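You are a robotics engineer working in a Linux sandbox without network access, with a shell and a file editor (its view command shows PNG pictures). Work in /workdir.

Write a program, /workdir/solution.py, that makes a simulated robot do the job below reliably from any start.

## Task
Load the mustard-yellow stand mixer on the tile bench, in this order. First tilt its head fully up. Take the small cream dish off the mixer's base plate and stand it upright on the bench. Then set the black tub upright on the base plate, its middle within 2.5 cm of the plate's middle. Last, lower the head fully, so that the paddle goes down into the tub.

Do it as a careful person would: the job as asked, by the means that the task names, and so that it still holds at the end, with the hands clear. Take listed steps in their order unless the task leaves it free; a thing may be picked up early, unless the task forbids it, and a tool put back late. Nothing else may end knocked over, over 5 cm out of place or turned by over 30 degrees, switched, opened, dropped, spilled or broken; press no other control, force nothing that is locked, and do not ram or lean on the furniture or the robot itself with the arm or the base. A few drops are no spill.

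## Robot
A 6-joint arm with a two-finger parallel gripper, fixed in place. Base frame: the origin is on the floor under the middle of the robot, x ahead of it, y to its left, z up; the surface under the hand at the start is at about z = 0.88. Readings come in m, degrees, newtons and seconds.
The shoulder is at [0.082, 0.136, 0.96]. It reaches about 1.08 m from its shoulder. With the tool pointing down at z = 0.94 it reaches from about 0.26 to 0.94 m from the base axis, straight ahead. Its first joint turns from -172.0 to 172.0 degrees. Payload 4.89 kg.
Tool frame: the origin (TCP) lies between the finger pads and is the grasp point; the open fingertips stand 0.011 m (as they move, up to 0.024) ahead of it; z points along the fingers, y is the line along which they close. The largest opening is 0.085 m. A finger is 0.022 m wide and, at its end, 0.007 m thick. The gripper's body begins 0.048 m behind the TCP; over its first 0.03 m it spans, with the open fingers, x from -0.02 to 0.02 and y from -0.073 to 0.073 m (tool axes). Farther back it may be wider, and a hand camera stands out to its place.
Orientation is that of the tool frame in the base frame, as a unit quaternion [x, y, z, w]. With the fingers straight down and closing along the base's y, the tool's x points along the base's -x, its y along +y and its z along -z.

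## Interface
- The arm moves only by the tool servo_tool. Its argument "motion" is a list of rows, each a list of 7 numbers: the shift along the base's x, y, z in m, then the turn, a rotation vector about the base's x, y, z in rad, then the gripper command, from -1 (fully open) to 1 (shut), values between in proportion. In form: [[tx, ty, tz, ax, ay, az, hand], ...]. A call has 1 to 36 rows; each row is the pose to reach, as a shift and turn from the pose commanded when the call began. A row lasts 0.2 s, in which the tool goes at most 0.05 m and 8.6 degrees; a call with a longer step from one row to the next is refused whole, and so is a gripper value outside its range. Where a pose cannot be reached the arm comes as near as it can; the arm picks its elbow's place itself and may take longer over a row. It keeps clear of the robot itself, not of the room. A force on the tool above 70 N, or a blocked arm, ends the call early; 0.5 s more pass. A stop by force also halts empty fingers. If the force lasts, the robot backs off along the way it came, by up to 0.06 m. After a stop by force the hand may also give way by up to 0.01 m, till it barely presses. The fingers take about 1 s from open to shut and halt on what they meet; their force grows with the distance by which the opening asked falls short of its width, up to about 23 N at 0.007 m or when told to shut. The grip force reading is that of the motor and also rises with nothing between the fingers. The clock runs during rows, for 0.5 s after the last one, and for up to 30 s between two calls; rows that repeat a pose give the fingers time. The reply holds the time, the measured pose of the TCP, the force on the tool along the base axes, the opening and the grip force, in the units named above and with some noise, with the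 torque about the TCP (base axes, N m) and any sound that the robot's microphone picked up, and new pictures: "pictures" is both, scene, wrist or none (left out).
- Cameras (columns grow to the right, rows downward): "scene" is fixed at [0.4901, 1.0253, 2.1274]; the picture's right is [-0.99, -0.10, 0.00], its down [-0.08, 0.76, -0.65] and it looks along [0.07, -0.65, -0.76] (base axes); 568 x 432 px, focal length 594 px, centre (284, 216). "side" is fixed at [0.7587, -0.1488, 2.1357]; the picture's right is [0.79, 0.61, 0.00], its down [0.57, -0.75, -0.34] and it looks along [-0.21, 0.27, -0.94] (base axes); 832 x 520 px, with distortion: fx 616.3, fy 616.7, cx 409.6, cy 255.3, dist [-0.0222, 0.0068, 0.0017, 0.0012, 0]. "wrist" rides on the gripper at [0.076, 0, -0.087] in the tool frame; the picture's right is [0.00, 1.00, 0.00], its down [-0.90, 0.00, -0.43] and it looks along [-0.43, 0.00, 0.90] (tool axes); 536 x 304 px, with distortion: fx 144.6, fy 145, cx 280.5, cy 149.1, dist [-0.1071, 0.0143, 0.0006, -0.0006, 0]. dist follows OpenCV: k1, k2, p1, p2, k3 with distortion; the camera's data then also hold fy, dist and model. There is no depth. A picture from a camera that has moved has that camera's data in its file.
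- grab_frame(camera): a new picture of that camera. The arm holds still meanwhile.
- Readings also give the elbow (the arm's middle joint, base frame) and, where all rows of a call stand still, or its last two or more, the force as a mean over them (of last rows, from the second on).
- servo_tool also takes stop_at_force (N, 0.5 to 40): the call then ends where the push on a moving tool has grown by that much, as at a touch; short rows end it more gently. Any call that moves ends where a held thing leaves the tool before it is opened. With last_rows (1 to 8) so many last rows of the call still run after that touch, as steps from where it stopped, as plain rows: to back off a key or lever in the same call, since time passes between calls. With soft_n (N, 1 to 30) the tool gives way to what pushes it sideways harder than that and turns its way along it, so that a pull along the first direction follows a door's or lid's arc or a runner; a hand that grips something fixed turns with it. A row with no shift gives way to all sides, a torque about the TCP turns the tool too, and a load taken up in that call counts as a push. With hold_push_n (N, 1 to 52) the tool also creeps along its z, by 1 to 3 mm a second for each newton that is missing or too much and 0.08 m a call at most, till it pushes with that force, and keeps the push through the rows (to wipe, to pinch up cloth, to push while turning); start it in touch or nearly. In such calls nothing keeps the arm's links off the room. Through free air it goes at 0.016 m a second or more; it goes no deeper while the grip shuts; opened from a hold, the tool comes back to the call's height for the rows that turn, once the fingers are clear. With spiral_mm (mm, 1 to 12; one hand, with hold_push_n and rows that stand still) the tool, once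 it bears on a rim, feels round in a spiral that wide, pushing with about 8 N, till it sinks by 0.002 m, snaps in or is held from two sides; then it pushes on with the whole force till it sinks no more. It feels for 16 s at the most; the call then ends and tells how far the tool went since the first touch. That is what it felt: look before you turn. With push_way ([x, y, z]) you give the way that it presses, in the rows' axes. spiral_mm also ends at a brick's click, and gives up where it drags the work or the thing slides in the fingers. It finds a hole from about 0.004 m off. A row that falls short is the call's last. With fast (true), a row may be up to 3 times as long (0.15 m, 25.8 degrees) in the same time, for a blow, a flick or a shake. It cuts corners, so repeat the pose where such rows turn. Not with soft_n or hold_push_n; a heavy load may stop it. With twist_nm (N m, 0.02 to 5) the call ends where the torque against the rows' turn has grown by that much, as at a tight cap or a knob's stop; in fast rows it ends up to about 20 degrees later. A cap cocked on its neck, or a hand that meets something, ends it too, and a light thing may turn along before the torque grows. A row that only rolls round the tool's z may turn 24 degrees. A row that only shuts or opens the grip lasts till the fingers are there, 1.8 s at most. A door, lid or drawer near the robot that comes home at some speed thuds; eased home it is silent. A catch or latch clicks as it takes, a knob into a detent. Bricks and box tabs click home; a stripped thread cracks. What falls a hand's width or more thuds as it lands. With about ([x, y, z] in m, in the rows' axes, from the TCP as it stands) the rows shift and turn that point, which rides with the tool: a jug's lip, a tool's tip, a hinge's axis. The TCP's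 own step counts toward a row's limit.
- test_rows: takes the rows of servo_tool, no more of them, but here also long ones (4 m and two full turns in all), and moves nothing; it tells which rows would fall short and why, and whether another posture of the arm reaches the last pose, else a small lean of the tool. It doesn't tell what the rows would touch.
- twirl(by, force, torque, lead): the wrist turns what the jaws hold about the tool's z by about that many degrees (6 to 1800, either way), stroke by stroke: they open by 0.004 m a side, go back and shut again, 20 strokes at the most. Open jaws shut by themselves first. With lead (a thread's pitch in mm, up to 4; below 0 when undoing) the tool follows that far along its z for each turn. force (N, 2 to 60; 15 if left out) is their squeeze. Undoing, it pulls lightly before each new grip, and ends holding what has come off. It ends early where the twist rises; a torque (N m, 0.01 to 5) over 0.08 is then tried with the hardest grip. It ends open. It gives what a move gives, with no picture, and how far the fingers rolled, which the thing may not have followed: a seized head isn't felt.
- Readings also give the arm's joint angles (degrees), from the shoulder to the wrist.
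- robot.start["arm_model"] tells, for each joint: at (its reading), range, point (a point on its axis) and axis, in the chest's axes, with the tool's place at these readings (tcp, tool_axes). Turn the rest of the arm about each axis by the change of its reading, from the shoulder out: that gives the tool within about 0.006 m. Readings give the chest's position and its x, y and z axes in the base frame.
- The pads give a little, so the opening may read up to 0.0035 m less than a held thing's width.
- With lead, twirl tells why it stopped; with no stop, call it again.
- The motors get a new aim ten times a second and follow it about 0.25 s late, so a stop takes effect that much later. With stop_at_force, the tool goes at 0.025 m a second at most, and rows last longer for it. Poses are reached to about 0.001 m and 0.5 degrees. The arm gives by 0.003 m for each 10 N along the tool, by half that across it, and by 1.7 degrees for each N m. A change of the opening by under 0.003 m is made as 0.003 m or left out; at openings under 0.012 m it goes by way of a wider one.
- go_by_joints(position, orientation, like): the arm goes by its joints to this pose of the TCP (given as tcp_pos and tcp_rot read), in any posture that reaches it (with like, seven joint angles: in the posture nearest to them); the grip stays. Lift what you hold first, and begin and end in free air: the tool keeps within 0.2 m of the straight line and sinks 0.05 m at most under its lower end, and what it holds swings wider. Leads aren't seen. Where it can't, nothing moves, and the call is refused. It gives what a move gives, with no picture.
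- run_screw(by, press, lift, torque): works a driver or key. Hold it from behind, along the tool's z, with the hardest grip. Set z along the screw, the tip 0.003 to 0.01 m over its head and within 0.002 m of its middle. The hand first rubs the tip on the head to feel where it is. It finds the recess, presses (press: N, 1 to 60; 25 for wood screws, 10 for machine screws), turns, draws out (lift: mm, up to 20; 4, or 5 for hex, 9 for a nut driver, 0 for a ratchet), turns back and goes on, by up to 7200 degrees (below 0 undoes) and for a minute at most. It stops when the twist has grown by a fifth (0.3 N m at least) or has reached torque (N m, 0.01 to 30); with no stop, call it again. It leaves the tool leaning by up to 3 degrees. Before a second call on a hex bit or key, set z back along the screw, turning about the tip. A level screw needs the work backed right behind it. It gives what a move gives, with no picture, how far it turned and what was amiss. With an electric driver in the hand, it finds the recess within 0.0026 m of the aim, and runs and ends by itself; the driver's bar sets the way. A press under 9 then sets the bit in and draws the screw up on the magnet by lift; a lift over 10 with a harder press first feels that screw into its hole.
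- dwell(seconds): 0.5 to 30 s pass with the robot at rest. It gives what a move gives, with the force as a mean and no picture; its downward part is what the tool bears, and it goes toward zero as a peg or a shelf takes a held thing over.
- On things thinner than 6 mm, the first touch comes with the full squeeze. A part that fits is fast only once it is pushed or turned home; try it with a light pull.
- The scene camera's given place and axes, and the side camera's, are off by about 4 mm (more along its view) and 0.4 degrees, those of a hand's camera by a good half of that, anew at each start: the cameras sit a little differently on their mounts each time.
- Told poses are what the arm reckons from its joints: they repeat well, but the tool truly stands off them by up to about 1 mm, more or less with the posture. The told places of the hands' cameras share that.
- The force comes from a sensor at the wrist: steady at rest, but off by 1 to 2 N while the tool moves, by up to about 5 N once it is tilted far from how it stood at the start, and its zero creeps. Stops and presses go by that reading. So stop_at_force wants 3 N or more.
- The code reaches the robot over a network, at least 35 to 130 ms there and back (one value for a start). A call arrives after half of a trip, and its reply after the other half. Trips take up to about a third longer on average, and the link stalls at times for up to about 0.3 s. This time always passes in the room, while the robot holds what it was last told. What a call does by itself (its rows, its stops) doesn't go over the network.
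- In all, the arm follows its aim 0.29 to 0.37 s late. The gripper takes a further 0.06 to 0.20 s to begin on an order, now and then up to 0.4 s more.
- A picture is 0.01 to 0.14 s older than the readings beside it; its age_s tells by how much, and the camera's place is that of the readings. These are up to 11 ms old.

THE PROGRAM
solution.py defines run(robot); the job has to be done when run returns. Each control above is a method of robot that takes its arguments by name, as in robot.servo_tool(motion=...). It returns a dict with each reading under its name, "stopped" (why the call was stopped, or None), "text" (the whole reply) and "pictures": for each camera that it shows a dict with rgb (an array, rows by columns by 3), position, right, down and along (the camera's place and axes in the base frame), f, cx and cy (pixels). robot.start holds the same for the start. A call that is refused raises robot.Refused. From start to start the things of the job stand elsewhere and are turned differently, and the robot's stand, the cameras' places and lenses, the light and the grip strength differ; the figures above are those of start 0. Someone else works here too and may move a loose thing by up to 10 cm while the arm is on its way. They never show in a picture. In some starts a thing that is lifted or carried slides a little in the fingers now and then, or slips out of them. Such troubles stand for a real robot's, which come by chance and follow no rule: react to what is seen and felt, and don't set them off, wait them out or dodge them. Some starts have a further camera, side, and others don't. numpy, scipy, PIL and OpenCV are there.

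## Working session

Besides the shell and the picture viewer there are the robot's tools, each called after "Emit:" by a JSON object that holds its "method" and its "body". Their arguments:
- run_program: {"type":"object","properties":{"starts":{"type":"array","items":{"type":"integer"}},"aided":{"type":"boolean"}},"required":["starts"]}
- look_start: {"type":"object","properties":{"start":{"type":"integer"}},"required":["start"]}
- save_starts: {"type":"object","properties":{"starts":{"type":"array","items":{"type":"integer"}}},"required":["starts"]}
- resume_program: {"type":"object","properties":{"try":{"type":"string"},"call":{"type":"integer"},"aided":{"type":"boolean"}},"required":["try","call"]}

Start 0 reads:
time_s: 0.0
tcp_pos: [0.5052, 0.0635, 1.2297]
tcp_rot: [-0.001, 1.0, 0.0, 0.0]
contact_force: [0.0, 0.0, 0.0]
ft_torque: [0.0, 0.0, 0.0]
width: 0.0853
finger_force: 0.1
joint angles: [-9.2, -7.1, 0.0, 83.8, 76.8, 90.0, -9.2]
elbow: [0.009, 0.0152, 1.3819]
chest position: [0.0001, 0.0, 0.9601]
chest axes: [[1.0, 0.0, 0.0], [0.0, 1.0, 0.0], [0.0, 0.0, 1.0]]
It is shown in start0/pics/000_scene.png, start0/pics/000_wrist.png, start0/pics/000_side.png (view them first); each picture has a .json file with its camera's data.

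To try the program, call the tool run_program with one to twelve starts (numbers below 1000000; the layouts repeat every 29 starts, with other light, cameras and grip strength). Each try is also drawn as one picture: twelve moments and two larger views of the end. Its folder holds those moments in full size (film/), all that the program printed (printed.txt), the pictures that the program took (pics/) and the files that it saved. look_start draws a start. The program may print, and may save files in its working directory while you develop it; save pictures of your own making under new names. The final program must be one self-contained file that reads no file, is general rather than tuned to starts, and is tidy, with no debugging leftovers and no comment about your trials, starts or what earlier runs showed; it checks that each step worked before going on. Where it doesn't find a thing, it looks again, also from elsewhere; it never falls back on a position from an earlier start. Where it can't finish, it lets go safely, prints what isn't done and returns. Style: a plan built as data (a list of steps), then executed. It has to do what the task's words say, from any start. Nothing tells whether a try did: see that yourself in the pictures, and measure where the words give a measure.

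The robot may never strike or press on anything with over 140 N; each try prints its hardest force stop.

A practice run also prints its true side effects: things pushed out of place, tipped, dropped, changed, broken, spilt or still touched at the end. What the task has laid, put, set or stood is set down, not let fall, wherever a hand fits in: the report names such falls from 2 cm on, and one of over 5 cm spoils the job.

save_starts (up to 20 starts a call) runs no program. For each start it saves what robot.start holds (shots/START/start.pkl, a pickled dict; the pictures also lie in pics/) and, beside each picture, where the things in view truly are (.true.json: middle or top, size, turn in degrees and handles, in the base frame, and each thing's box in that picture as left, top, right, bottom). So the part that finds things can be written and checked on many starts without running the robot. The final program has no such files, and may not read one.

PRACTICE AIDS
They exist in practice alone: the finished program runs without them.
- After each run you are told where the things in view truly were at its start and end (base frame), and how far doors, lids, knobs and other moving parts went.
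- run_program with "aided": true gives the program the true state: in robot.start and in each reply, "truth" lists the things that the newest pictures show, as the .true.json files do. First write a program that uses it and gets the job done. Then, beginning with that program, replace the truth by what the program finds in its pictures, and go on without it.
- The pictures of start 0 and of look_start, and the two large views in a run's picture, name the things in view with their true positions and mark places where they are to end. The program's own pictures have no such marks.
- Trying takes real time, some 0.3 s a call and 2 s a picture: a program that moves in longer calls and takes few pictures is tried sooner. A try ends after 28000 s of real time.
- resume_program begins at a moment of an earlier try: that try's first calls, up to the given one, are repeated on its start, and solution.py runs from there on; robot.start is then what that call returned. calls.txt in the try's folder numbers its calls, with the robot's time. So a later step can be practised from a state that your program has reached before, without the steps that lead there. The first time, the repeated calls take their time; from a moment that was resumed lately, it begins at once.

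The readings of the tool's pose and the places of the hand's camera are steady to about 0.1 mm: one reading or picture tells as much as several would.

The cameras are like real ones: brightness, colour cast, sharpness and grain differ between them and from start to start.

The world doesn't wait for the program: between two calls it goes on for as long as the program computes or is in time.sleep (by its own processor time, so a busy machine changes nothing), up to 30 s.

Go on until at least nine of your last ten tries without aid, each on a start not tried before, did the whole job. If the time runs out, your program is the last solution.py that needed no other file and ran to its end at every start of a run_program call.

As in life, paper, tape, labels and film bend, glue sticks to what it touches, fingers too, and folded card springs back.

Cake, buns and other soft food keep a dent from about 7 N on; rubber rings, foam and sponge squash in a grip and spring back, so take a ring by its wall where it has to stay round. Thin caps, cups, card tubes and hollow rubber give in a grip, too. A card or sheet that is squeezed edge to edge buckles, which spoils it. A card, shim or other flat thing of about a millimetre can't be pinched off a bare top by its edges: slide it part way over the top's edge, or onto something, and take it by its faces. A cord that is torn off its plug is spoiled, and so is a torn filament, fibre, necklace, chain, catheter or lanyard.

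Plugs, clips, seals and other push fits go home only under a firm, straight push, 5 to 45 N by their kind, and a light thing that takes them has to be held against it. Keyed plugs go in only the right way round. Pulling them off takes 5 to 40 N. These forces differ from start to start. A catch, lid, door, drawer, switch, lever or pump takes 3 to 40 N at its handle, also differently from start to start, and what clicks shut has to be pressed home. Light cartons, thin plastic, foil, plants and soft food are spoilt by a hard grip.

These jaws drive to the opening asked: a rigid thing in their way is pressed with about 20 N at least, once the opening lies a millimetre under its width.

```bash
cd /workdir; ls -laR . | head -50; cat start0/pics/*.json; nproc; free -g; python3 -c "import numpy, scipy, cv2, PIL; print(numpy.__version__, scipy.__version__, cv2.__version__, PIL.__version__)"; python3 --version
```

```text
.:
total 16
drwxr-xr-x  4 agent agent 4096 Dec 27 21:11 .
drwxr-xr-x 22 root  root  4096 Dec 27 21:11 ..
drwxr-xr-x  2 agent agent 4096 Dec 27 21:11 pics
drwxr-xr-x  3 agent agent 4096 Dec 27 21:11 start0

./pics:
total 8
drwxr-xr-x 2 agent agent 4096 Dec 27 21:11 .
drwxr-xr-x 4 agent agent 4096 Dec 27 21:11 ..

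./start0:
total 12
drwxr-xr-x 3 agent agent 4096 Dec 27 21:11 .
drwxr-xr-x 4 agent agent 4096 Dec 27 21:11 ..
drwxr-xr-x 2 agent agent 4096 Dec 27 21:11 pics

./start0/pics:
total 1296
drwxr-xr-x 2 agent agent   4096 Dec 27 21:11 .
drwxr-xr-x 3 agent agent   4096 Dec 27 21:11 ..
-rw-r--r-- 1 agent agent    199 Jan  1  1970 000_scene.json
-rw-r--r-- 1 agent agent 432552 Jan  1  1970 000_scene.png
-rw-r--r-- 1 agent agent    273 Jan  1  1970 000_side.json
-rw-r--r-- 1 agent agent 650268 Jan  1  1970 000_side.png
-rw-r--r-- 1 agent agent    275 Jan  1  1970 000_wrist.json
-rw-r--r-- 1 agent agent 218180 Jan  1  1970 000_wrist.png
{"position": [0.4901, 1.0253, 2.1274], "right": [-0.9946, -0.1039, 0.0], "down": [-0.0789, 0.7555, -0.6504], "along": [0.0676, -0.6469, -0.7596], "f": 593.5, "cx": 284.0, "cy": 216.0, "age_s": 0.059}{"position": [0.7587, -0.1488, 2.1357], "right": [0.7931, 0.6092, 0.0], "down": [0.573, -0.746, -0.3392], "along": [-0.2066, 0.269, -0.9407], "f": 616.3, "cx": 409.6, "cy": 255.3, "fy": 616.7, "dist": [-0.0222, 0.0068, 0.0017, 0.0012, 0], "model": "radial", "age_s": 0.082}{"position": [0.4292, 0.0636, 1.3162], "right": [0.0004, 1.0, -0.0011], "down": [0.9027, 0.0001, 0.4302], "along": [0.4302, -0.0011, -0.9027], "f": 144.6, "cx": 280.5, "cy": 149.1, "fy": 145.0, "dist": [-0.1071, 0.0143, 0.0006, -0.0006, 0], "model": "radial", "age_s": 0.042}2
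               total        used        free      shared  buff/cache   available
Mem:               3           0           3           0           0           3
Swap:              0           0           0
2.3.5 1.16.1 4.12.0 12.3.0
Python 3.13.15
```

View /workdir/start0/pics/000_scene.png

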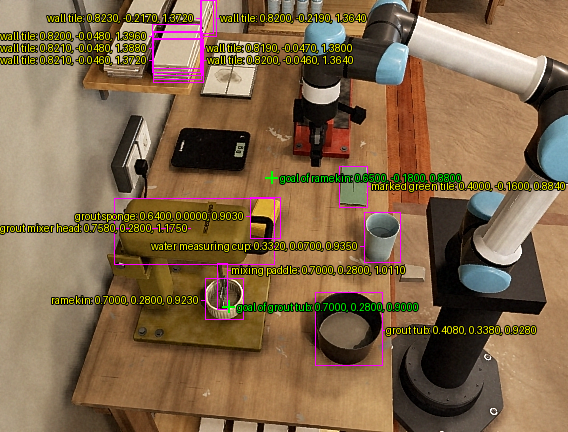

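View /workdir/start0/pics/000_wrist.png

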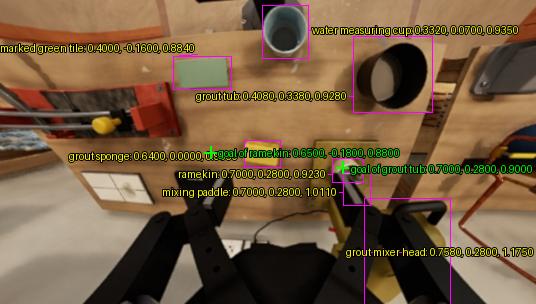

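View /workdir/start0/pics/000_side.png

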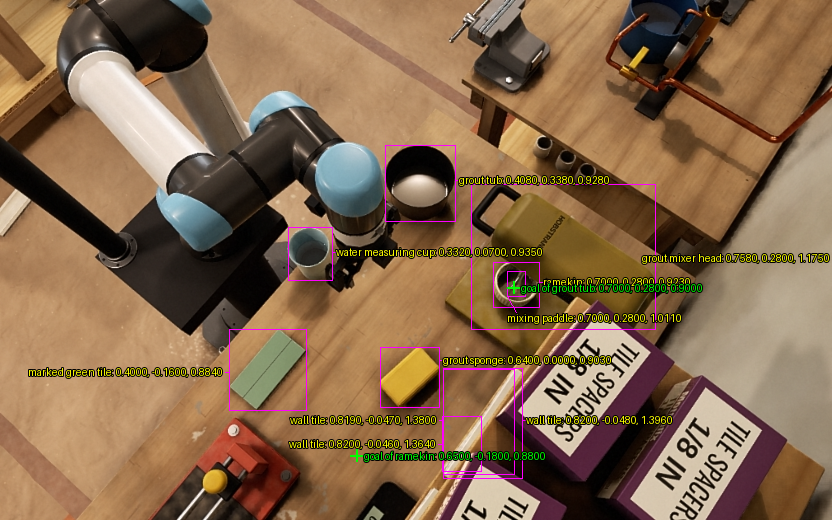

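Emit:
{"method": "save_starts", "body": {"starts": [0,1,2,3,4,5,6,7,8,9,10,11,12,13,14,15,16,17,18,19]}}

```text
shots/0: start.pkl, pics/000_scene.true.json, pics/000_wrist.true.json, pics/000_side.true.json
shots/1: start.pkl, pics/000_scene.true.json, pics/000_wrist.true.json, pics/000_side.true.json
shots/2: start.pkl, pics/000_scene.true.json, pics/000_wrist.true.json, pics/000_side.true.json
shots/3: start.pkl, pics/000_scene.true.json, pics/000_wrist.true.json, pics/000_side.true.json
shots/4: start.pkl, pics/000_scene.true.json, pics/000_wrist.true.json, pics/000_side.true.json
shots/5: start.pkl, pics/000_scene.true.json, pics/000_wrist.true.json, pics/000_side.true.json
shots/6: start.pkl, pics/000_scene.true.json, pics/000_wrist.true.json, pics/000_side.true.json
shots/7: start.pkl, pics/000_scene.true.json, pics/000_wrist.true.json, pics/000_side.true.json
shots/8: start.pkl, pics/000_scene.true.json, pics/000_wrist.true.json, pics/000_side.true.json
shots/9: start.pkl, pics/000_scene.true.json, pics/000_wrist.true.json, pics/000_side.true.json
shots/10: start.pkl, pics/000_scene.true.json, pics/000_wrist.true.json, pics/000_side.true.json
shots/11: start.pkl, pics/000_scene.true.json, pics/000_wrist.true.json, pics/000_side.true.json
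shots/12: start.pkl, pics/000_scene.true.json, pics/000_wrist.true.json, pics/000_side.true.json
shots/13: start.pkl, pics/000_scene.true.json, pics/000_wrist.true.json, pics/000_side.true.json
shots/14: start.pkl, pics/000_scene.true.json, pics/000_wrist.true.json, pics/000_side.true.json
shots/15: start.pkl, pics/000_scene.true.json, pics/000_wrist.true.json, pics/000_side.true.json
shots/16: start.pkl, pics/000_scene.true.json, pics/000_wrist.true.json, pics/000_side.true.json
shots/17: start.pkl, pics/000_scene.true.json, pics/000_wrist.true.json, pics/000_side.true.json
shots/18: start.pkl, pics/000_scene.true.json, pics/000_wrist.true.json, pics/000_side.true.json
shots/19: start.pkl, pics/000_scene.true.json, pics/000_wrist.true.json, pics/000_side.true.json
```

```bash
cd /workdir; ls shots shots/0 shots/0/pics; cat shots/0/pics/000_scene.true.json; echo; python3 -c "
import pickle
d=pickle.load(open('shots/0/start.pkl','rb'))
for k,v in d.items():
    if k!='pictures': print(k, v)
for k,v in d['pictures'].items():
    print(k,{a:(b if a!='rgb' else b.shape) for a,b in v.items()})
"
```

```text
shots:
0
1
10
11
12
13
14
15
16
17
18
19
2
3
4
5
6
7
8
9

shots/0:
pics
start.pkl

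shots/0/pics:
000_scene.json
000_scene.png
000_scene.true.json
000_side.json
000_side.png
000_side.true.json
000_wrist.json
000_wrist.png
000_wrist.true.json
{"time_s": 0.0, "things": [{"name": "grout mixer head", "centre": [0.758, 0.28, 1.175], "handles": [[0.59, 0.28, 1.18]], "moves": "turns", "axis": [0.0, 1.0, 0.0], "pivot": [0.89, 0.28, 1.13], "now": -0.0, "shut_open": [0.0, 65.0], "box": [114, 198, 274, 264]}, {"name": "ramekin", "centre": [0.7, 0.28, 0.923], "size": [0.09, 0.088, 0.046], "yaw": 180.0, "tilt": 0, "foot_top_z": [0.9, 0.946], "box": [205, 278, 243, 319]}, {"name": "tile bench top", "top": [0.65, -0.18, 0.88], "size": [1.39, 0.64], "yaw": -90.0}, {"name": "grout tub", "centre": [0.408, 0.338, 0.928], "size": [0.148, 0.144, 0.095], "yaw": -168.0, "tilt": 0, "foot_top_z": [0.88, 0.975], "box": [315, 292, 382, 365]}, {"name": "grout mixer base", "top": [0.7, 0.28, 0.9], "size": [0.17, 0.17], "yaw": -90.0}, {"name": "water measuring cup", "centre": [0.332, 0.07, 0.935], "size": [0.084, 0.082, 0.11], "yaw": 180.0, "tilt": 0, "foot_top_z": [0.88, 0.99], "box": [364, 212, 400, 262]}, {"name": "wall tile", "centre": [0.82, -0.046, 1.364], "size": [0.15, 0.075, 0.008], "yaw": -91.0, "tilt": 0, "foot_top_z": [1.36, 1.368], "box": [153, 39, 203, 82]}, {"name": "grout sponge", "centre": [0.64, 0.0, 0.903], "corners": [[0.66, -0.056, 0.91], [0.678, 0.046, 0.91], [0.62, 0.056, 0.895], [0.602, -0.046, 0.91]], "top_z": 0.925, "box": [250, 197, 280, 238]}, {"name": "wall tile", "centre": [0.821, -0.046, 1.372], "size": [0.15, 0.075, 0.008], "yaw": -90.0, "tilt": 0, "foot_top_z": [1.368, 1.376], "box": [153, 38, 201, 79]}, {"name": "mixing paddle", "centre": [0.7, 0.28, 1.011], "moves": "turns", "axis": [0.0, 0.0, 1.0], "pivot": [0.7, 0.28, 1.03], "now": -0.0, "shut_open":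 [0.0, 360.0], "box": [217, 263, 227, 309]}, {"name": "wall tile", "centre": [0.819, -0.047, 1.38], "size": [0.15, 0.075, 0.008], "yaw": -89.0, "tilt": 0, "foot_top_z": [1.376, 1.384], "box": [153, 32, 202, 75]}, {"name": "wall tile", "centre": [0.821, -0.048, 1.388], "size": [0.15, 0.075, 0.008], "yaw": -89.0, "tilt": 0, "foot_top_z": [1.384, 1.392], "box": [152, 31, 200, 72]}, {"name": "wall tile", "centre": [0.82, -0.048, 1.396], "size": [0.15, 0.075, 0.008], "yaw": -89.0, "tilt": 0, "foot_top_z": [1.392, 1.4], "box": [152, 24, 200, 68]}, {"name": "marked green tile", "centre": [0.4, -0.16, 0.884], "size": [0.15, 0.075, 0.008], "yaw": -90.0, "tilt": 0, "foot_top_z": [0.88, 0.888], "box": [339, 166, 367, 207]}, {"name": "wall tile", "centre": [0.82, -0.219, 1.364], "size": [0.15, 0.075, 0.008], "yaw": -91.0, "tilt": 0, "foot_top_z": [1.36, 1.368], "box": [201, 0, 216, 36]}, {"name": "wall tile", "centre": [0.823, -0.217, 1.372], "size": [0.15, 0.075, 0.008], "yaw": -89.0, "tilt": 0, "foot_top_z": [1.368, 1.376], "box": [200, 0, 213, 33]}]}
stopped None
text time_s: 0.0
tcp_pos: [0.5052, 0.0635, 1.2297]
tcp_rot: [-0.001, 1.0, 0.0, 0.0]
contact_force: [0.0, 0.0, 0.0]
ft_torque: [0.0, 0.0, 0.0]
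width: 0.0853
finger_force: 0.1
joint angles: [-9.2, -7.1, 0.0, 83.8, 76.8, 90.0, -9.2]
elbow: [0.009, 0.0152, 1.3819]
chest position: [0.0001, 0.0, 0.9601]
chest axes: [[1.0, 0.0, 0.0], [0.0, 1.0, 0.0], [0.0, 0.0, 1.0]]
time_s 0.0
tcp_pos [0.5052, 0.0635, 1.2297]
tcp_rot [-0.001, 1.0, 0.0, 0.0]
contact_force [0.0, 0.0, 0.0]
ft_torque [0.0, 0.0, 0.0]
width 0.0853
finger_force 0.1
joint angles [-9.2, -7.1, 0.0, 83.8, 76.8, 90.0, -9.2]
elbow [0.009, 0.0152, 1.3819]
chest position [0.0001, 0.0, 0.9601]
chest axes [[1.0, 0.0, 0.0], [0.0, 1.0, 0.0], [0.0, 0.0, 1.0]]
arm_model {'at': [-9.19, -7.07, 0.0, 83.8, 76.76, 90.04, -9.24], 'range': [[-170.0, 170.0], [-95.0, 112.0], [0.0, 0.0], [2.0, 164.0], [-66.0, 273.0], [-170.0, 170.0], [-175.0, 175.0]], 'point': [[0.06, 0.0, 0.0], [0.082, 0.1362, 0.0], [0.082, 0.1362, 0.0], [0.0094, 0.0153, 0.4218], [0.3861, -0.0457, 0.5118], [0.4064, 0.0797, 0.5118], [0.5051, 0.0637, 0.4118]], 'axis': [[0.0, 0.0, 1.0], [0.1597, 0.9872, 0.0], [0.0, 0.0, 0.0], [0.1597, 0.9872, 0.0], [-0.1597, -0.9872, 0.0], [-0.9872, 0.1597, -0.0005], [0.0004, -0.0007, -1.0]], 'slides': [False, False, False, False, False, False, False], 'tcp': [0.5052, 0.0636, 0.2698], 'tool_axes': [[-1.0, -0.0009, -0.0004], [-0.0009, 1.0, -0.0007], [0.0004, -0.0007, -1.0]]}
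scene {'position': array([0.4901, 1.0253, 2.1274]), 'right': array([-0.9946, -0.1039,  0.    ]), 'down': array([-0.0789,  0.7555, -0.6504]), 'along': array([ 0.0676, -0.6469, -0.7596]), 'f': 593.5, 'cx': 284.0, 'cy': 216.0, 'age_s': 0.059, 'rgb': (432, 568, 3)}
wrist {'position': array([0.4292, 0.0636, 1.3162]), 'right': array([ 4.0e-04,  1.0e+00, -1.1e-03]), 'down': array([9.027e-01, 1.000e-04, 4.302e-01]), 'along': array([ 0.4302, -0.0011, -0.9027]), 'f': 144.6, 'cx': 280.5, 'cy': 149.1, 'fy': 145.0, 'dist': array([-0.1071,  0.0143,  0.0006, -0.0006,  0.    ]), 'model': 'radial', 'age_s': 0.042, 'rgb': (304, 536, 3)}
side {'position': array([ 0.7587, -0.1488,  2.1357]), 'right': array([0.7931, 0.6092, 0.    ]), 'down': array([ 0.573 , -0.746 , -0.3392]), 'along': array([-0.2066,  0.269 , -0.9407]), 'f': 616.3, 'cx': 409.6, 'cy': 255.3, 'fy': 616.7, 'dist': array([-0.0222,  0.0068,  0.0017,  0.0012,  0.    ]), 'model': 'radial', 'age_s': 0.082, 'rgb': (520, 832, 3)}
```

Emit:
{"method": "save_starts", "body": {"starts": [20,21,22,23,24,25,26,27,28,29,30,31,32,33,34,35,36,37,38,39]}}

```text
shots/20: start.pkl, pics/000_scene.true.json, pics/000_wrist.true.json, pics/000_side.true.json
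shots/21: start.pkl, pics/000_scene.true.json, pics/000_wrist.true.json, pics/000_side.true.json
shots/22: start.pkl, pics/000_scene.true.json, pics/000_wrist.true.json, pics/000_side.true.json
shots/23: start.pkl, pics/000_scene.true.json, pics/000_wrist.true.json, pics/000_side.true.json
shots/24: start.pkl, pics/000_scene.true.json, pics/000_wrist.true.json, pics/000_side.true.json
shots/25: start.pkl, pics/000_scene.true.json, pics/000_wrist.true.json, pics/000_side.true.json
shots/26: start.pkl, pics/000_scene.true.json, pics/000_wrist.true.json, pics/000_side.true.json
shots/27: start.pkl, pics/000_scene.true.json, pics/000_wrist.true.json, pics/000_side.true.json
shots/28: start.pkl, pics/000_scene.true.json, pics/000_wrist.true.json, pics/000_side.true.json
shots/29: start.pkl, pics/000_scene.true.json, pics/000_wrist.true.json, pics/000_side.true.json
shots/30: start.pkl, pics/000_scene.true.json, pics/000_wrist.true.json, pics/000_side.true.json
shots/31: start.pkl, pics/000_scene.true.json, pics/000_wrist.true.json, pics/000_side.true.json
shots/32: start.pkl, pics/000_scene.true.json, pics/000_wrist.true.json, pics/000_side.true.json
shots/33: start.pkl, pics/000_scene.true.json, pics/000_wrist.true.json, pics/000_side.true.json
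shots/34: start.pkl, pics/000_scene.true.json, pics/000_wrist.true.json, pics/000_side.true.json
shots/35: start.pkl, pics/000_scene.true.json, pics/000_wrist.true.json, pics/000_side.true.json
shots/36: start.pkl, pics/000_scene.true.json, pics/000_wrist.true.json, pics/000_side.true.json
shots/37: start.pkl, pics/000_scene.true.json, pics/000_wrist.true.json, pics/000_side.true.json
shots/38: start.pkl, pics/000_scene.true.json, pics/000_wrist.true.json, pics/000_side.true.json
shots/39: start.pkl, pics/000_scene.true.json, pics/000_wrist.true.json, pics/000_side.true.json
```

```bash
cd /workdir; cat > tabl.py <<'E'
import json,pickle,glob,numpy as np
def things(s):
    T={}
    for f in glob.glob(f'shots/{s}/pics/*.true.json'):
        for t in json.load(open(f))['things']:
            T.setdefault(t['name'],t)
    return T
if __name__=='__main__':
  for s in range(40):
    T=things(s); d=pickle.load(open(f'shots/{s}/start.pkl','rb'))
    h=T.get('grout mixer head');r=T.get('ramekin');t=T.get('grout tub');b=T.get('grout mixer base');be=T.get('tile bench top')
    print(s,'H',h['handles'][0],h['pivot'],h['axis'],h['shut_open'],h['now'],'| B',b['top'],b['size'],b['yaw'],'| R',r and r['centre'],r and r['size'],'| T',t and t['centre'],t and t['size'],'| bench',be['top'],be['yaw'], d['tcp_pos'])
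E
python3 tabl.py
```

```text
0 H [0.59, 0.28, 1.18] [0.89, 0.28, 1.13] [0.0, 1.0, 0.0] [0.0, 65.0] -0.0 | B [0.7, 0.28, 0.9] [0.17, 0.17] -90.0 | R [0.7, 0.28, 0.923] [0.09, 0.088, 0.046] | T [0.408, 0.338, 0.928] [0.148, 0.144, 0.095] | bench [0.65, -0.18, 0.88] -90.0 [0.5052, 0.0635, 1.2297]
1 H [0.59, 0.28, 1.18] [0.89, 0.28, 1.13] [0.0, 1.0, 0.0] [0.0, 65.0] -0.0 | B [0.7, 0.28, 0.9] [0.17, 0.17] -90.0 | R [0.7, 0.28, 0.923] [0.09, 0.088, 0.046] | T [0.406, 0.315, 0.928] [0.148, 0.144, 0.095] | bench [0.65, -0.18, 0.88] -90.0 [0.505, 0.0618, 1.2298]
2 H [0.59, 0.38, 1.18] [0.89, 0.38, 1.13] [0.0, 1.0, 0.0] [0.0, 65.0] -0.0 | B [0.7, 0.38, 0.9] [0.17, 0.17] -90.0 | R [0.7, 0.38, 0.923] [0.09, 0.088, 0.046] | T [0.481, 0.5, 0.928] [0.148, 0.144, 0.095] | bench [0.65, -0.08, 0.88] -90.0 [0.5115, 0.125, 1.2292]
3 H [0.59, 0.33, 1.18] [0.89, 0.33, 1.13] [0.0, 1.0, 0.0] [0.0, 65.0] -0.0 | B [0.7, 0.33, 0.9] [0.17, 0.17] -90.0 | R [0.7, 0.33, 0.923] [0.09, 0.088, 0.046] | T [0.512, 0.505, 0.928] [0.148, 0.144, 0.095] | bench [0.65, -0.13, 0.88] -90.0 [0.5102, 0.0999, 1.2292]
4 H [0.615, -0.219, 1.18] [0.827, -0.431, 1.13] [0.71, 0.71, 0.0] [0.0, 65.0] -0.0 | B [0.693, -0.297, 0.9] [0.17, 0.17] -135.0 | R [0.693, -0.297, 0.923] [0.09, 0.088, 0.046] | T [0.575, 0.023, 0.928] [0.148, 0.144, 0.095] | bench [0.332, -0.587, 0.88] -135.0 [0.5107, 0.1684, 1.2295]
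5 H [0.615, -0.219, 1.18] [0.827, -0.431, 1.13] [0.71, 0.71, 0.0] [0.0, 65.0] -0.0 | B [0.693, -0.297, 0.9] [0.17, 0.17] -135.0 | R [0.693, -0.297, 0.923] [0.09, 0.088, 0.046] | T [0.622, 0.033, 0.928] [0.148, 0.144, 0.095] | bench [0.332, -0.587, 0.88] -135.0 [0.5103, 0.1713, 1.2295]
6 H [0.59, 0.28, 1.18] [0.89, 0.28, 1.13] [0.0, 1.0, 0.0] [0.0, 65.0] -0.0 | B [0.7, 0.28, 0.9] [0.17, 0.17] -90.0 | R [0.7, 0.28, 0.923] [0.09, 0.088, 0.046] | T [0.52, 0.381, 0.928] [0.148, 0.144, 0.095] | bench [0.65, -0.18, 0.88] -90.0 [0.5055, 0.0641, 1.2299]
7 H [0.686, -0.148, 1.18] [0.898, -0.361, 1.13] [0.71, 0.71, 0.0] [0.0, 65.0] -0.0 | B [0.764, -0.226, 0.9] [0.17, 0.17] -135.0 | R [0.764, -0.226, 0.923] [0.09, 0.088, 0.046] | T [0.503, -0.066, 0.928] [0.148, 0.144, 0.095] | bench [0.403, -0.516, 0.88] -135.0 [0.5057, 0.2098, 1.2295]
8 H [0.64, 0.48, 1.18] [0.94, 0.48, 1.13] [0.0, 1.0, 0.0] [0.0, 65.0] -0.0 | B [0.75, 0.48, 0.9] [0.17, 0.17] -90.0 | R [0.75, 0.48, 0.923] [0.09, 0.088, 0.046] | T [0.493, 0.59, 0.928] [0.148, 0.144, 0.095] | bench [0.7, 0.02, 0.88] -90.0 [0.5107, 0.1631, 1.2292]
9 H [0.64, 0.33, 1.18] [0.94, 0.33, 1.13] [0.0, 1.0, 0.0] [0.0, 65.0] -0.0 | B [0.75, 0.33, 0.9] [0.17, 0.17] -90.0 | R [0.75, 0.33, 0.923] [0.09, 0.088, 0.046] | T [0.523, 0.329, 0.928] [0.148, 0.144, 0.095] | bench [0.7, -0.13, 0.88] -90.0 [0.5074, 0.0759, 1.2295]
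10 H [0.651, -0.184, 1.18] [0.863, -0.396, 1.13] [0.71, 0.71, 0.0] [0.0, 65.0] -0.0 | B [0.728, -0.262, 0.9] [0.17, 0.17] -135.0 | R [0.728, -0.262, 0.923] [0.09, 0.088, 0.046] | T [0.565, 0.008, 0.928] [0.148, 0.144, 0.095] | bench [0.368, -0.552, 0.88] -135.0 [0.3798, 0.1776, 1.2292]
11 H [0.59, 0.38, 1.18] [0.89, 0.38, 1.13] [0.0, 1.0, 0.0] [0.0, 65.0] -0.0 | B [0.7, 0.38, 0.9] [0.17, 0.17] -90.0 | R [0.7, 0.38, 0.923] [0.09, 0.088, 0.046] | T [0.387, 0.512, 0.928] [0.148, 0.144, 0.095] | bench [0.65, -0.08, 0.88] -90.0 [0.5115, 0.13, 1.2299]
12 H [0.615, -0.219, 1.18] [0.827, -0.431, 1.13] [0.71, 0.71, 0.0] [0.0, 65.0] -0.0 | B [0.693, -0.297, 0.9] [0.17, 0.17] -135.0 | R [0.693, -0.297, 0.923] [0.09, 0.088, 0.046] | T [0.483, -0.271, 0.928] [0.148, 0.144, 0.095] | bench [0.332, -0.587, 0.88] -135.0 [0.5119, 0.14, 1.2295]
13 H [0.721, -0.113, 1.18] [0.933, -0.325, 1.13] [0.71, 0.71, 0.0] [0.0, 65.0] -0.0 | B [0.799, -0.191, 0.9] [0.17, 0.17] -135.0 | R [0.799, -0.191, 0.923] [0.09, 0.088, 0.046] | T [0.634, 0.124, 0.928] [0.148, 0.144, 0.095] | bench [0.438, -0.481, 0.88] -135.0 [0.4979, 0.0277, 1.2297]
14 H [0.54, 0.43, 1.18] [0.84, 0.43, 1.13] [0.0, 1.0, 0.0] [0.0, 65.0] -0.0 | B [0.65, 0.43, 0.9] [0.17, 0.17] -90.0 | R [0.65, 0.43, 0.923] [0.09, 0.088, 0.046] | T [0.424, 0.512, 0.928] [0.148, 0.144, 0.095] | bench [0.6, -0.03, 0.88] -90.0 [0.5104, 0.1652, 1.2295]
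15 H [0.686, -0.148, 1.18] [0.898, -0.361, 1.13] [0.71, 0.71, 0.0] [0.0, 65.0] -0.0 | B [0.764, -0.226, 0.9] [0.17, 0.17] -135.0 | R [0.764, -0.226, 0.923] [0.09, 0.088, 0.046] | T [0.658, 0.105, 0.928] [0.148, 0.144, 0.095] | bench [0.403, -0.516, 0.88] -135.0 [0.3757, 0.2027, 1.2293]
16 H [0.219, 0.686, 1.18] [0.431, 0.898, 1.13] [-0.71, 0.71, 0.0] [0.0, 65.0] -0.0 | B [0.297, 0.764, 0.9] [0.17, 0.17] -45.0 | R [0.297, 0.764, 0.923] [0.09, 0.088, 0.046] | T [0.028, 0.747, 0.928] [0.148, 0.144, 0.095] | bench [0.587, 0.403, 0.88] -45.0 [0.377, 0.1947, 1.2297]
17 H [0.615, -0.219, 1.18] [0.827, -0.431, 1.13] [0.71, 0.71, 0.0] [0.0, 65.0] -0.0 | B [0.693, -0.297, 0.9] [0.17, 0.17] -135.0 | R [0.693, -0.297, 0.923] [0.09, 0.088, 0.046] | T [0.581, -0.018, 0.928] [0.148, 0.144, 0.095] | bench [0.332, -0.587, 0.88] -135.0 [0.5108, 0.1648, 1.2296]
18 H [0.792, -0.113, 1.18] [1.004, -0.325, 1.13] [0.71, 0.71, 0.0] [0.0, 65.0] -0.0 | B [0.87, -0.191, 0.9] [0.17, 0.17] -135.0 | R [0.87, -0.191, 0.923] [0.09, 0.088, 0.046] | T [0.862, 0.04, 0.928] [0.148, 0.144, 0.095] | bench [0.509, -0.481, 0.88] -135.0 [0.4995, 0.0335, 1.2294]
19 H [0.59, 0.28, 1.18] [0.89, 0.28, 1.13] [0.0, 1.0, 0.0] [0.0, 65.0] -0.0 | B [0.7, 0.28, 0.9] [0.17, 0.17] -90.0 | R [0.7, 0.28, 0.923] [0.09, 0.088, 0.046] | T [0.458, 0.212, 0.928] [0.148, 0.144, 0.095] | bench [0.65, -0.18, 0.88] -90.0 [0.5035, 0.0506, 1.2301]
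20 H [0.69, 0.38, 1.18] [0.99, 0.38, 1.13] [0.0, 1.0, 0.0] [0.0, 65.0] -0.0 | B [0.8, 0.38, 0.9] [0.17, 0.17] -90.0 | R [0.8, 0.38, 0.923] [0.09, 0.088, 0.046] | T [0.683, 0.559, 0.928] [0.148, 0.144, 0.095] | bench [0.75, -0.08, 0.88] -90.0 [0.5102, 0.1008, 1.2294]
21 H [0.615, -0.219, 1.18] [0.827, -0.431, 1.13] [0.71, 0.71, 0.0] [0.0, 65.0] -0.0 | B [0.693, -0.297, 0.9] [0.17, 0.17] -135.0 | R [0.693, -0.297, 0.923] [0.09, 0.088, 0.046] | T [0.489, -0.118, 0.928] [0.148, 0.144, 0.095] | bench [0.332, -0.587, 0.88] -135.0 [0.5112, 0.1531, 1.2296]
22 H [0.615, -0.219, 1.18] [0.827, -0.431, 1.13] [0.71, 0.71, 0.0] [0.0, 65.0] -0.0 | B [0.693, -0.297, 0.9] [0.17, 0.17] -135.0 | R [0.693, -0.297, 0.923] [0.09, 0.088, 0.046] | T [0.67, 0.009, 0.928] [0.148, 0.144, 0.095] | bench [0.332, -0.587, 0.88] -135.0 [0.5102, 0.172, 1.2291]
23 H [0.615, -0.219, 1.18] [0.827, -0.431, 1.13] [0.71, 0.71, 0.0] [0.0, 65.0] -0.0 | B [0.693, -0.297, 0.9] [0.17, 0.17] -135.0 | R [0.693, -0.297, 0.923] [0.09, 0.088, 0.046] | T [0.517, -0.138, 0.928] [0.148, 0.144, 0.095] | bench [0.332, -0.587, 0.88] -135.0 [0.5113, 0.1519, 1.2289]
24 H [0.219, 0.686, 1.18] [0.431, 0.898, 1.13] [-0.71, 0.71, 0.0] [0.0, 65.0] -0.0 | B [0.297, 0.764, 0.9] [0.17, 0.17] -45.0 | R [0.297, 0.764, 0.923] [0.09, 0.088, 0.046] | T [0.05, 0.709, 0.928] [0.148, 0.144, 0.095] | bench [0.587, 0.403, 0.88] -45.0 [0.3771, 0.1925, 1.2295]
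25 H [0.615, -0.219, 1.18] [0.827, -0.431, 1.13] [0.71, 0.71, 0.0] [0.0, 65.0] -0.0 | B [0.693, -0.297, 0.9] [0.17, 0.17] -135.0 | R [0.693, -0.297, 0.923] [0.09, 0.088, 0.046] | T [0.525, 0.003, 0.928] [0.148, 0.144, 0.095] | bench [0.332, -0.587, 0.88] -135.0 [0.5107, 0.1649, 1.2294]
26 H [0.686, -0.219, 1.18] [0.898, -0.431, 1.13] [0.71, 0.71, 0.0] [0.0, 65.0] -0.0 | B [0.764, -0.297, 0.9] [0.17, 0.17] -135.0 | R [0.764, -0.297, 0.923] [0.09, 0.088, 0.046] | T [0.636, -0.121, 0.928] [0.148, 0.144, 0.095] | bench [0.403, -0.587, 0.88] -135.0 [0.5098, 0.1741, 1.2295]
27 H [0.686, -0.148, 1.18] [0.898, -0.361, 1.13] [0.71, 0.71, 0.0] [0.0, 65.0] -0.0 | B [0.764, -0.226, 0.9] [0.17, 0.17] -135.0 | R [0.764, -0.226, 0.923] [0.09, 0.088, 0.046] | T [0.574, 0.027, 0.928] [0.148, 0.144, 0.095] | bench [0.403, -0.516, 0.88] -135.0 [0.3768, 0.1965, 1.2297]
28 H [0.686, -0.219, 1.18] [0.898, -0.431, 1.13] [0.71, 0.71, 0.0] [0.0, 65.0] -0.0 | B [0.764, -0.297, 0.9] [0.17, 0.17] -135.0 | R [0.764, -0.297, 0.923] [0.09, 0.088, 0.046] | T [0.649, -0.016, 0.928] [0.148, 0.144, 0.095] | bench [0.403, -0.587, 0.88] -135.0 [0.5096, 0.183, 1.2294]
29 H [0.59, 0.28, 1.18] [0.89, 0.28, 1.13] [0.0, 1.0, 0.0] [0.0, 65.0] -0.0 | B [0.7, 0.28, 0.9] [0.17, 0.17] -90.0 | R [0.7, 0.28, 0.923] [0.09, 0.088, 0.046] | T [0.408, 0.338, 0.928] [0.148, 0.144, 0.095] | bench [0.65, -0.18, 0.88] -90.0 [0.5054, 0.063, 1.2302]
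30 H [0.59, 0.28, 1.18] [0.89, 0.28, 1.13] [0.0, 1.0, 0.0] [0.0, 65.0] -0.0 | B [0.7, 0.28, 0.9] [0.17, 0.17] -90.0 | R [0.7, 0.28, 0.923] [0.09, 0.088, 0.046] | T [0.406, 0.315, 0.928] [0.148, 0.144, 0.095] | bench [0.65, -0.18, 0.88] -90.0 [0.5053, 0.0619, 1.2305]
31 H [0.59, 0.38, 1.18] [0.89, 0.38, 1.13] [0.0, 1.0, 0.0] [0.0, 65.0] -0.0 | B [0.7, 0.38, 0.9] [0.17, 0.17] -90.0 | R [0.7, 0.38, 0.923] [0.09, 0.088, 0.046] | T [0.481, 0.5, 0.928] [0.148, 0.144, 0.095] | bench [0.65, -0.08, 0.88] -90.0 [0.5114, 0.1253, 1.2298]
32 H [0.59, 0.33, 1.18] [0.89, 0.33, 1.13] [0.0, 1.0, 0.0] [0.0, 65.0] -0.0 | B [0.7, 0.33, 0.9] [0.17, 0.17] -90.0 | R [0.7, 0.33, 0.923] [0.09, 0.088, 0.046] | T [0.512, 0.505, 0.928] [0.148, 0.144, 0.095] | bench [0.65, -0.13, 0.88] -90.0 [0.5103, 0.1001, 1.2297]
33 H [0.615, -0.219, 1.18] [0.827, -0.431, 1.13] [0.71, 0.71, 0.0] [0.0, 65.0] -0.0 | B [0.693, -0.297, 0.9] [0.17, 0.17] -135.0 | R [0.693, -0.297, 0.923] [0.09, 0.088, 0.046] | T [0.575, 0.023, 0.928] [0.148, 0.144, 0.095] | bench [0.332, -0.587, 0.88] -135.0 [0.5103, 0.1688, 1.2293]
34 H [0.615, -0.219, 1.18] [0.827, -0.431, 1.13] [0.71, 0.71, 0.0] [0.0, 65.0] -0.0 | B [0.693, -0.297, 0.9] [0.17, 0.17] -135.0 | R [0.693, -0.297, 0.923] [0.09, 0.088, 0.046] | T [0.622, 0.033, 0.928] [0.148, 0.144, 0.095] | bench [0.332, -0.587, 0.88] -135.0 [0.5104, 0.1712, 1.2295]
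35 H [0.59, 0.28, 1.18] [0.89, 0.28, 1.13] [0.0, 1.0, 0.0] [0.0, 65.0] -0.0 | B [0.7, 0.28, 0.9] [0.17, 0.17] -90.0 | R [0.7, 0.28, 0.923] [0.09, 0.088, 0.046] | T [0.52, 0.381, 0.928] [0.148, 0.144, 0.095] | bench [0.65, -0.18, 0.88] -90.0 [0.5053, 0.064, 1.2297]
36 H [0.686, -0.148, 1.18] [0.898, -0.361, 1.13] [0.71, 0.71, 0.0] [0.0, 65.0] -0.0 | B [0.764, -0.226, 0.9] [0.17, 0.17] -135.0 | R [0.764, -0.226, 0.923] [0.09, 0.088, 0.046] | T [0.503, -0.066, 0.928] [0.148, 0.144, 0.095] | bench [0.403, -0.516, 0.88] -135.0 [0.5063, 0.2091, 1.2289]
37 H [0.64, 0.48, 1.18] [0.94, 0.48, 1.13] [0.0, 1.0, 0.0] [0.0, 65.0] -0.0 | B [0.75, 0.48, 0.9] [0.17, 0.17] -90.0 | R [0.75, 0.48, 0.923] [0.09, 0.088, 0.046] | T [0.493, 0.59, 0.928] [0.148, 0.144, 0.095] | bench [0.7, 0.02, 0.88] -90.0 [0.511, 0.1623, 1.2297]
38 H [0.64, 0.33, 1.18] [0.94, 0.33, 1.13] [0.0, 1.0, 0.0] [0.0, 65.0] -0.0 | B [0.75, 0.33, 0.9] [0.17, 0.17] -90.0 | R [0.75, 0.33, 0.923] [0.09, 0.088, 0.046] | T [0.523, 0.329, 0.928] [0.148, 0.144, 0.095] | bench [0.7, -0.13, 0.88] -90.0 [0.5075, 0.0755, 1.2297]
39 H [0.651, -0.184, 1.18] [0.863, -0.396, 1.13] [0.71, 0.71, 0.0] [0.0, 65.0] -0.0 | B [0.728, -0.262, 0.9] [0.17, 0.17] -135.0 | R [0.728, -0.262, 0.923] [0.09, 0.088, 0.046] | T [0.565, 0.008, 0.928] [0.148, 0.144, 0.095] | bench [0.368, -0.552, 0.88] -135.0 [0.5082, 0.1934, 1.2289]
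```

```bash
cd /workdir; mkdir -p v; cat > mont.py <<'E'
import pickle,sys,numpy as np,cv2
def load(s): return pickle.load(open(f'shots/{s}/start.pkl','rb'))
def mont(ims,cols,out,labels=None):
    h=max(i.shape[0] for i in ims);w=max(i.shape[1] for i in ims)
    rows=(len(ims)+cols-1)//cols
    M=np.zeros((rows*h,cols*w,3),np.uint8)
    for k,i in enumerate(ims):
        i=np.ascontiguousarray(i)
        if labels is not None: cv2.putText(i,str(labels[k]),(5,20),0,0.6,(255,0,255),2)
        M[k//cols*h:k//cols*h+i.shape[0],k%cols*w:k%cols*w+i.shape[1]]=i
    cv2.imwrite(out,M[:,:,::-1])
if __name__=='__main__':
    cam=sys.argv[1]; ss=[int(x) for x in sys.argv[4:]]
    mont([load(s)['pictures'][cam]['rgb'].copy() for s in ss],int(sys.argv[2]),sys.argv[3],ss)
E
python3 mont.py scene 3 v/a.png 1 2 4 7 8 10 12 13 16; python3 mont.py scene 3 v/b.png 14 15 18 19 20 24 26 27 28
python3 - <<'E'
from mont import *
for s in range(0,40,2):
    d=load(s)
    print(s,[(k,np.round(p['position'],2).tolist(),round(p['f']),p['rgb'].shape[:2]) for k,p in d['pictures'].items()], d['joint angles'],d['chest position'])
E
```

```text
0 [('scene', [0.49, 1.03, 2.13], 594, (432, 568)), ('wrist', [0.43, 0.06, 1.32], 145, (304, 536)), ('side', [0.76, -0.15, 2.14], 616, (520, 832))] [-9.2, -7.1, 0.0, 83.8, 76.8, 90.0, -9.2] [0.0001, 0.0, 0.9601]
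2 [('scene', [-0.11, 0.8, 2.12], 594, (432, 568)), ('wrist', [0.44, 0.13, 1.32], 145, (304, 536)), ('side', [0.48, 0.03, 2.15], 461, (520, 832))] [-1.1, -4.5, 0.0, 81.5, 77.1, 90.0, -1.1] [0.0001, 0.0, 0.96]
4 [('scene', [0.93, 0.4, 2.23], 594, (432, 568)), ('wrist', [0.44, 0.17, 1.32], 145, (304, 536)), ('side', [0.33, -0.33, 2.17], 499, (520, 832))] [4.3, -2.7, 0.0, 79.9, 77.2, 89.9, 4.4] [-0.0, 0.0002, 0.9598]
6 [('scene', [0.51, 0.87, 1.75], 408, (432, 568)), ('wrist', [0.43, 0.06, 1.32], 145, (304, 536)), ('side', [0.7, -0.23, 2.09], 546, (520, 832))] [-9.2, -7.1, 0.0, 83.8, 76.8, 90.0, -9.2] [-0.0, 0.0001, 0.9599]
8 [('scene', [0.04, 0.76, 1.82], 418, (432, 568)), ('wrist', [0.44, 0.16, 1.32], 145, (304, 536)), ('side', [0.65, -0.01, 2.13], 450, (520, 832))] [3.7, -3.0, 0.0, 80.1, 77.1, 90.0, 3.6] [-0.0, -0.0, 0.9601]
10 [('scene', [-0.26, -0.7, 1.78], 433, (432, 568)), ('wrist', [0.3, 0.18, 1.32], 145, (304, 536)), ('side', [0.4, -0.4, 2.21], 480, (520, 832))] [7.6, -18.7, 0.0, 92.6, 73.9, 90.0, 7.5] [0.0001, 0.0003, 0.9602]
12 [('scene', [0.81, 0.23, 1.93], 594, (432, 568)), ('wrist', [0.44, 0.14, 1.32], 145, (304, 536)), ('side', [0.25, -0.52, 2.14], 482, (520, 832))] [0.8, -3.9, 0.0, 81.0, 77.2, 90.0, 0.7] [-0.0001, 0.0, 0.9602]
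14 [('scene', [-0.02, 0.48, 1.95], 492, (432, 568)), ('wrist', [0.44, 0.17, 1.32], 145, (304, 536)), ('side', [0.52, -0.07, 2.14], 460, (520, 832))] [4.0, -2.9, 0.0, 80.0, 77.1, 90.0, 4.0] [0.0, -0.0001, 0.9602]
16 [('scene', [0.7, -0.01, 1.87], 360, (432, 568)), ('wrist', [0.3, 0.2, 1.32], 145, (304, 536)), ('side', [0.01, 0.43, 2.12], 680, (520, 832))] [10.5, -17.8, 0.0, 92.0, 74.2, 90.0, 10.5] [-0.0, 0.0001, 0.96]
18 [('scene', [1.35, 0.07, 1.78], 396, (432, 568)), ('wrist', [0.42, 0.03, 1.32], 145, (304, 536)), ('side', [0.7, -0.41, 2.16], 680, (520, 832))] [-13.3, -8.3, 0.0, 84.9, 76.6, 90.0, -13.3] [-0.0001, -0.0, 0.96]
20 [('scene', [0.38, 0.98, 1.72], 410, (432, 568)), ('wrist', [0.43, 0.1, 1.32], 145, (304, 536)), ('side', [0.56, -0.1, 2.12], 443, (520, 832))] [-4.3, -5.5, 0.0, 82.4, 77.0, 90.0, -4.2] [-0.0, 0.0, 0.9601]
22 [('scene', [0.94, 0.27, 1.85], 412, (432, 568)), ('wrist', [0.43, 0.17, 1.32], 145, (304, 536)), ('side', [0.22, -0.25, 2.15], 548, (520, 832))] [4.8, -2.6, 0.0, 79.8, 77.2, 90.0, 4.6] [-0.0001, 0.0001, 0.9599]
24 [('scene', [-0.37, 0.94, 1.71], 384, (432, 568)), ('wrist', [0.3, 0.19, 1.32], 145, (304, 536)), ('side', [0.61, 0.4, 2.1], 514, (520, 832))] [10.1, -17.9, 0.0, 92.1, 74.1, 90.0, 10.1] [0.0002, 0.0, 0.9601]
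26 [('scene', [0.8, 0.31, 1.94], 575, (432, 568)), ('wrist', [0.43, 0.17, 1.32], 145, (304, 536)), ('side', [0.25, -0.56, 2.15], 478, (520, 832))] [5.1, -2.5, 0.0, 79.7, 77.1, 90.1, 5.0] [-0.0001, -0.0001, 0.9602]
28 [('scene', [0.89, 0.25, 1.95], 498, (432, 568)), ('wrist', [0.43, 0.18, 1.32], 145, (304, 536)), ('side', [0.16, -0.39, 2.14], 467, (520, 832))] [6.2, -2.1, 0.0, 79.3, 77.2, 90.1, 6.1] [0.0, 0.0, 0.9601]
30 [('scene', [0.31, 0.72, 1.9], 510, (432, 568)), ('wrist', [0.43, 0.06, 1.32], 145, (304, 536)), ('side', [0.4, 0.06, 2.18], 680, (520, 832))] [-9.4, -7.2, 0.0, 83.8, 76.8, 90.0, -9.5] [0.0001, 0.0001, 0.9602]
32 [('scene', [-0.14, 0.82, 2.09], 594, (432, 568)), ('wrist', [0.43, 0.1, 1.32], 145, (304, 536)), ('side', [0.4, -0.09, 2.12], 446, (520, 832))] [-4.4, -5.5, 0.0, 82.5, 77.0, 90.0, -4.3] [-0.0002, 0.0001, 0.9601]
34 [('scene', [-0.12, -0.76, 2.27], 531, (432, 568)), ('wrist', [0.44, 0.17, 1.32], 145, (304, 536)), ('side', [0.17, -0.14, 2.12], 624, (520, 832))] [4.7, -2.6, 0.0, 79.8, 77.2, 90.0, 4.7] [0.0001, 0.0001, 0.9601]
36 [('scene', [1.33, 0.89, 2.22], 594, (432, 568)), ('wrist', [0.43, 0.21, 1.32], 145, (304, 536)), ('side', [0.1, -0.4, 2.14], 466, (520, 832))] [9.4, -1.1, 0.0, 78.4, 77.3, 90.1, 9.3] [0.0, -0.0001, 0.96]
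38 [('scene', [0.18, 0.79, 1.74], 445, (432, 568)), ('wrist', [0.43, 0.08, 1.32], 145, (304, 536)), ('side', [0.61, -0.15, 2.16], 502, (520, 832))] [-7.6, -6.5, 0.0, 83.4, 76.9, 90.0, -7.6] [0.0001, -0.0001, 0.9601]
```

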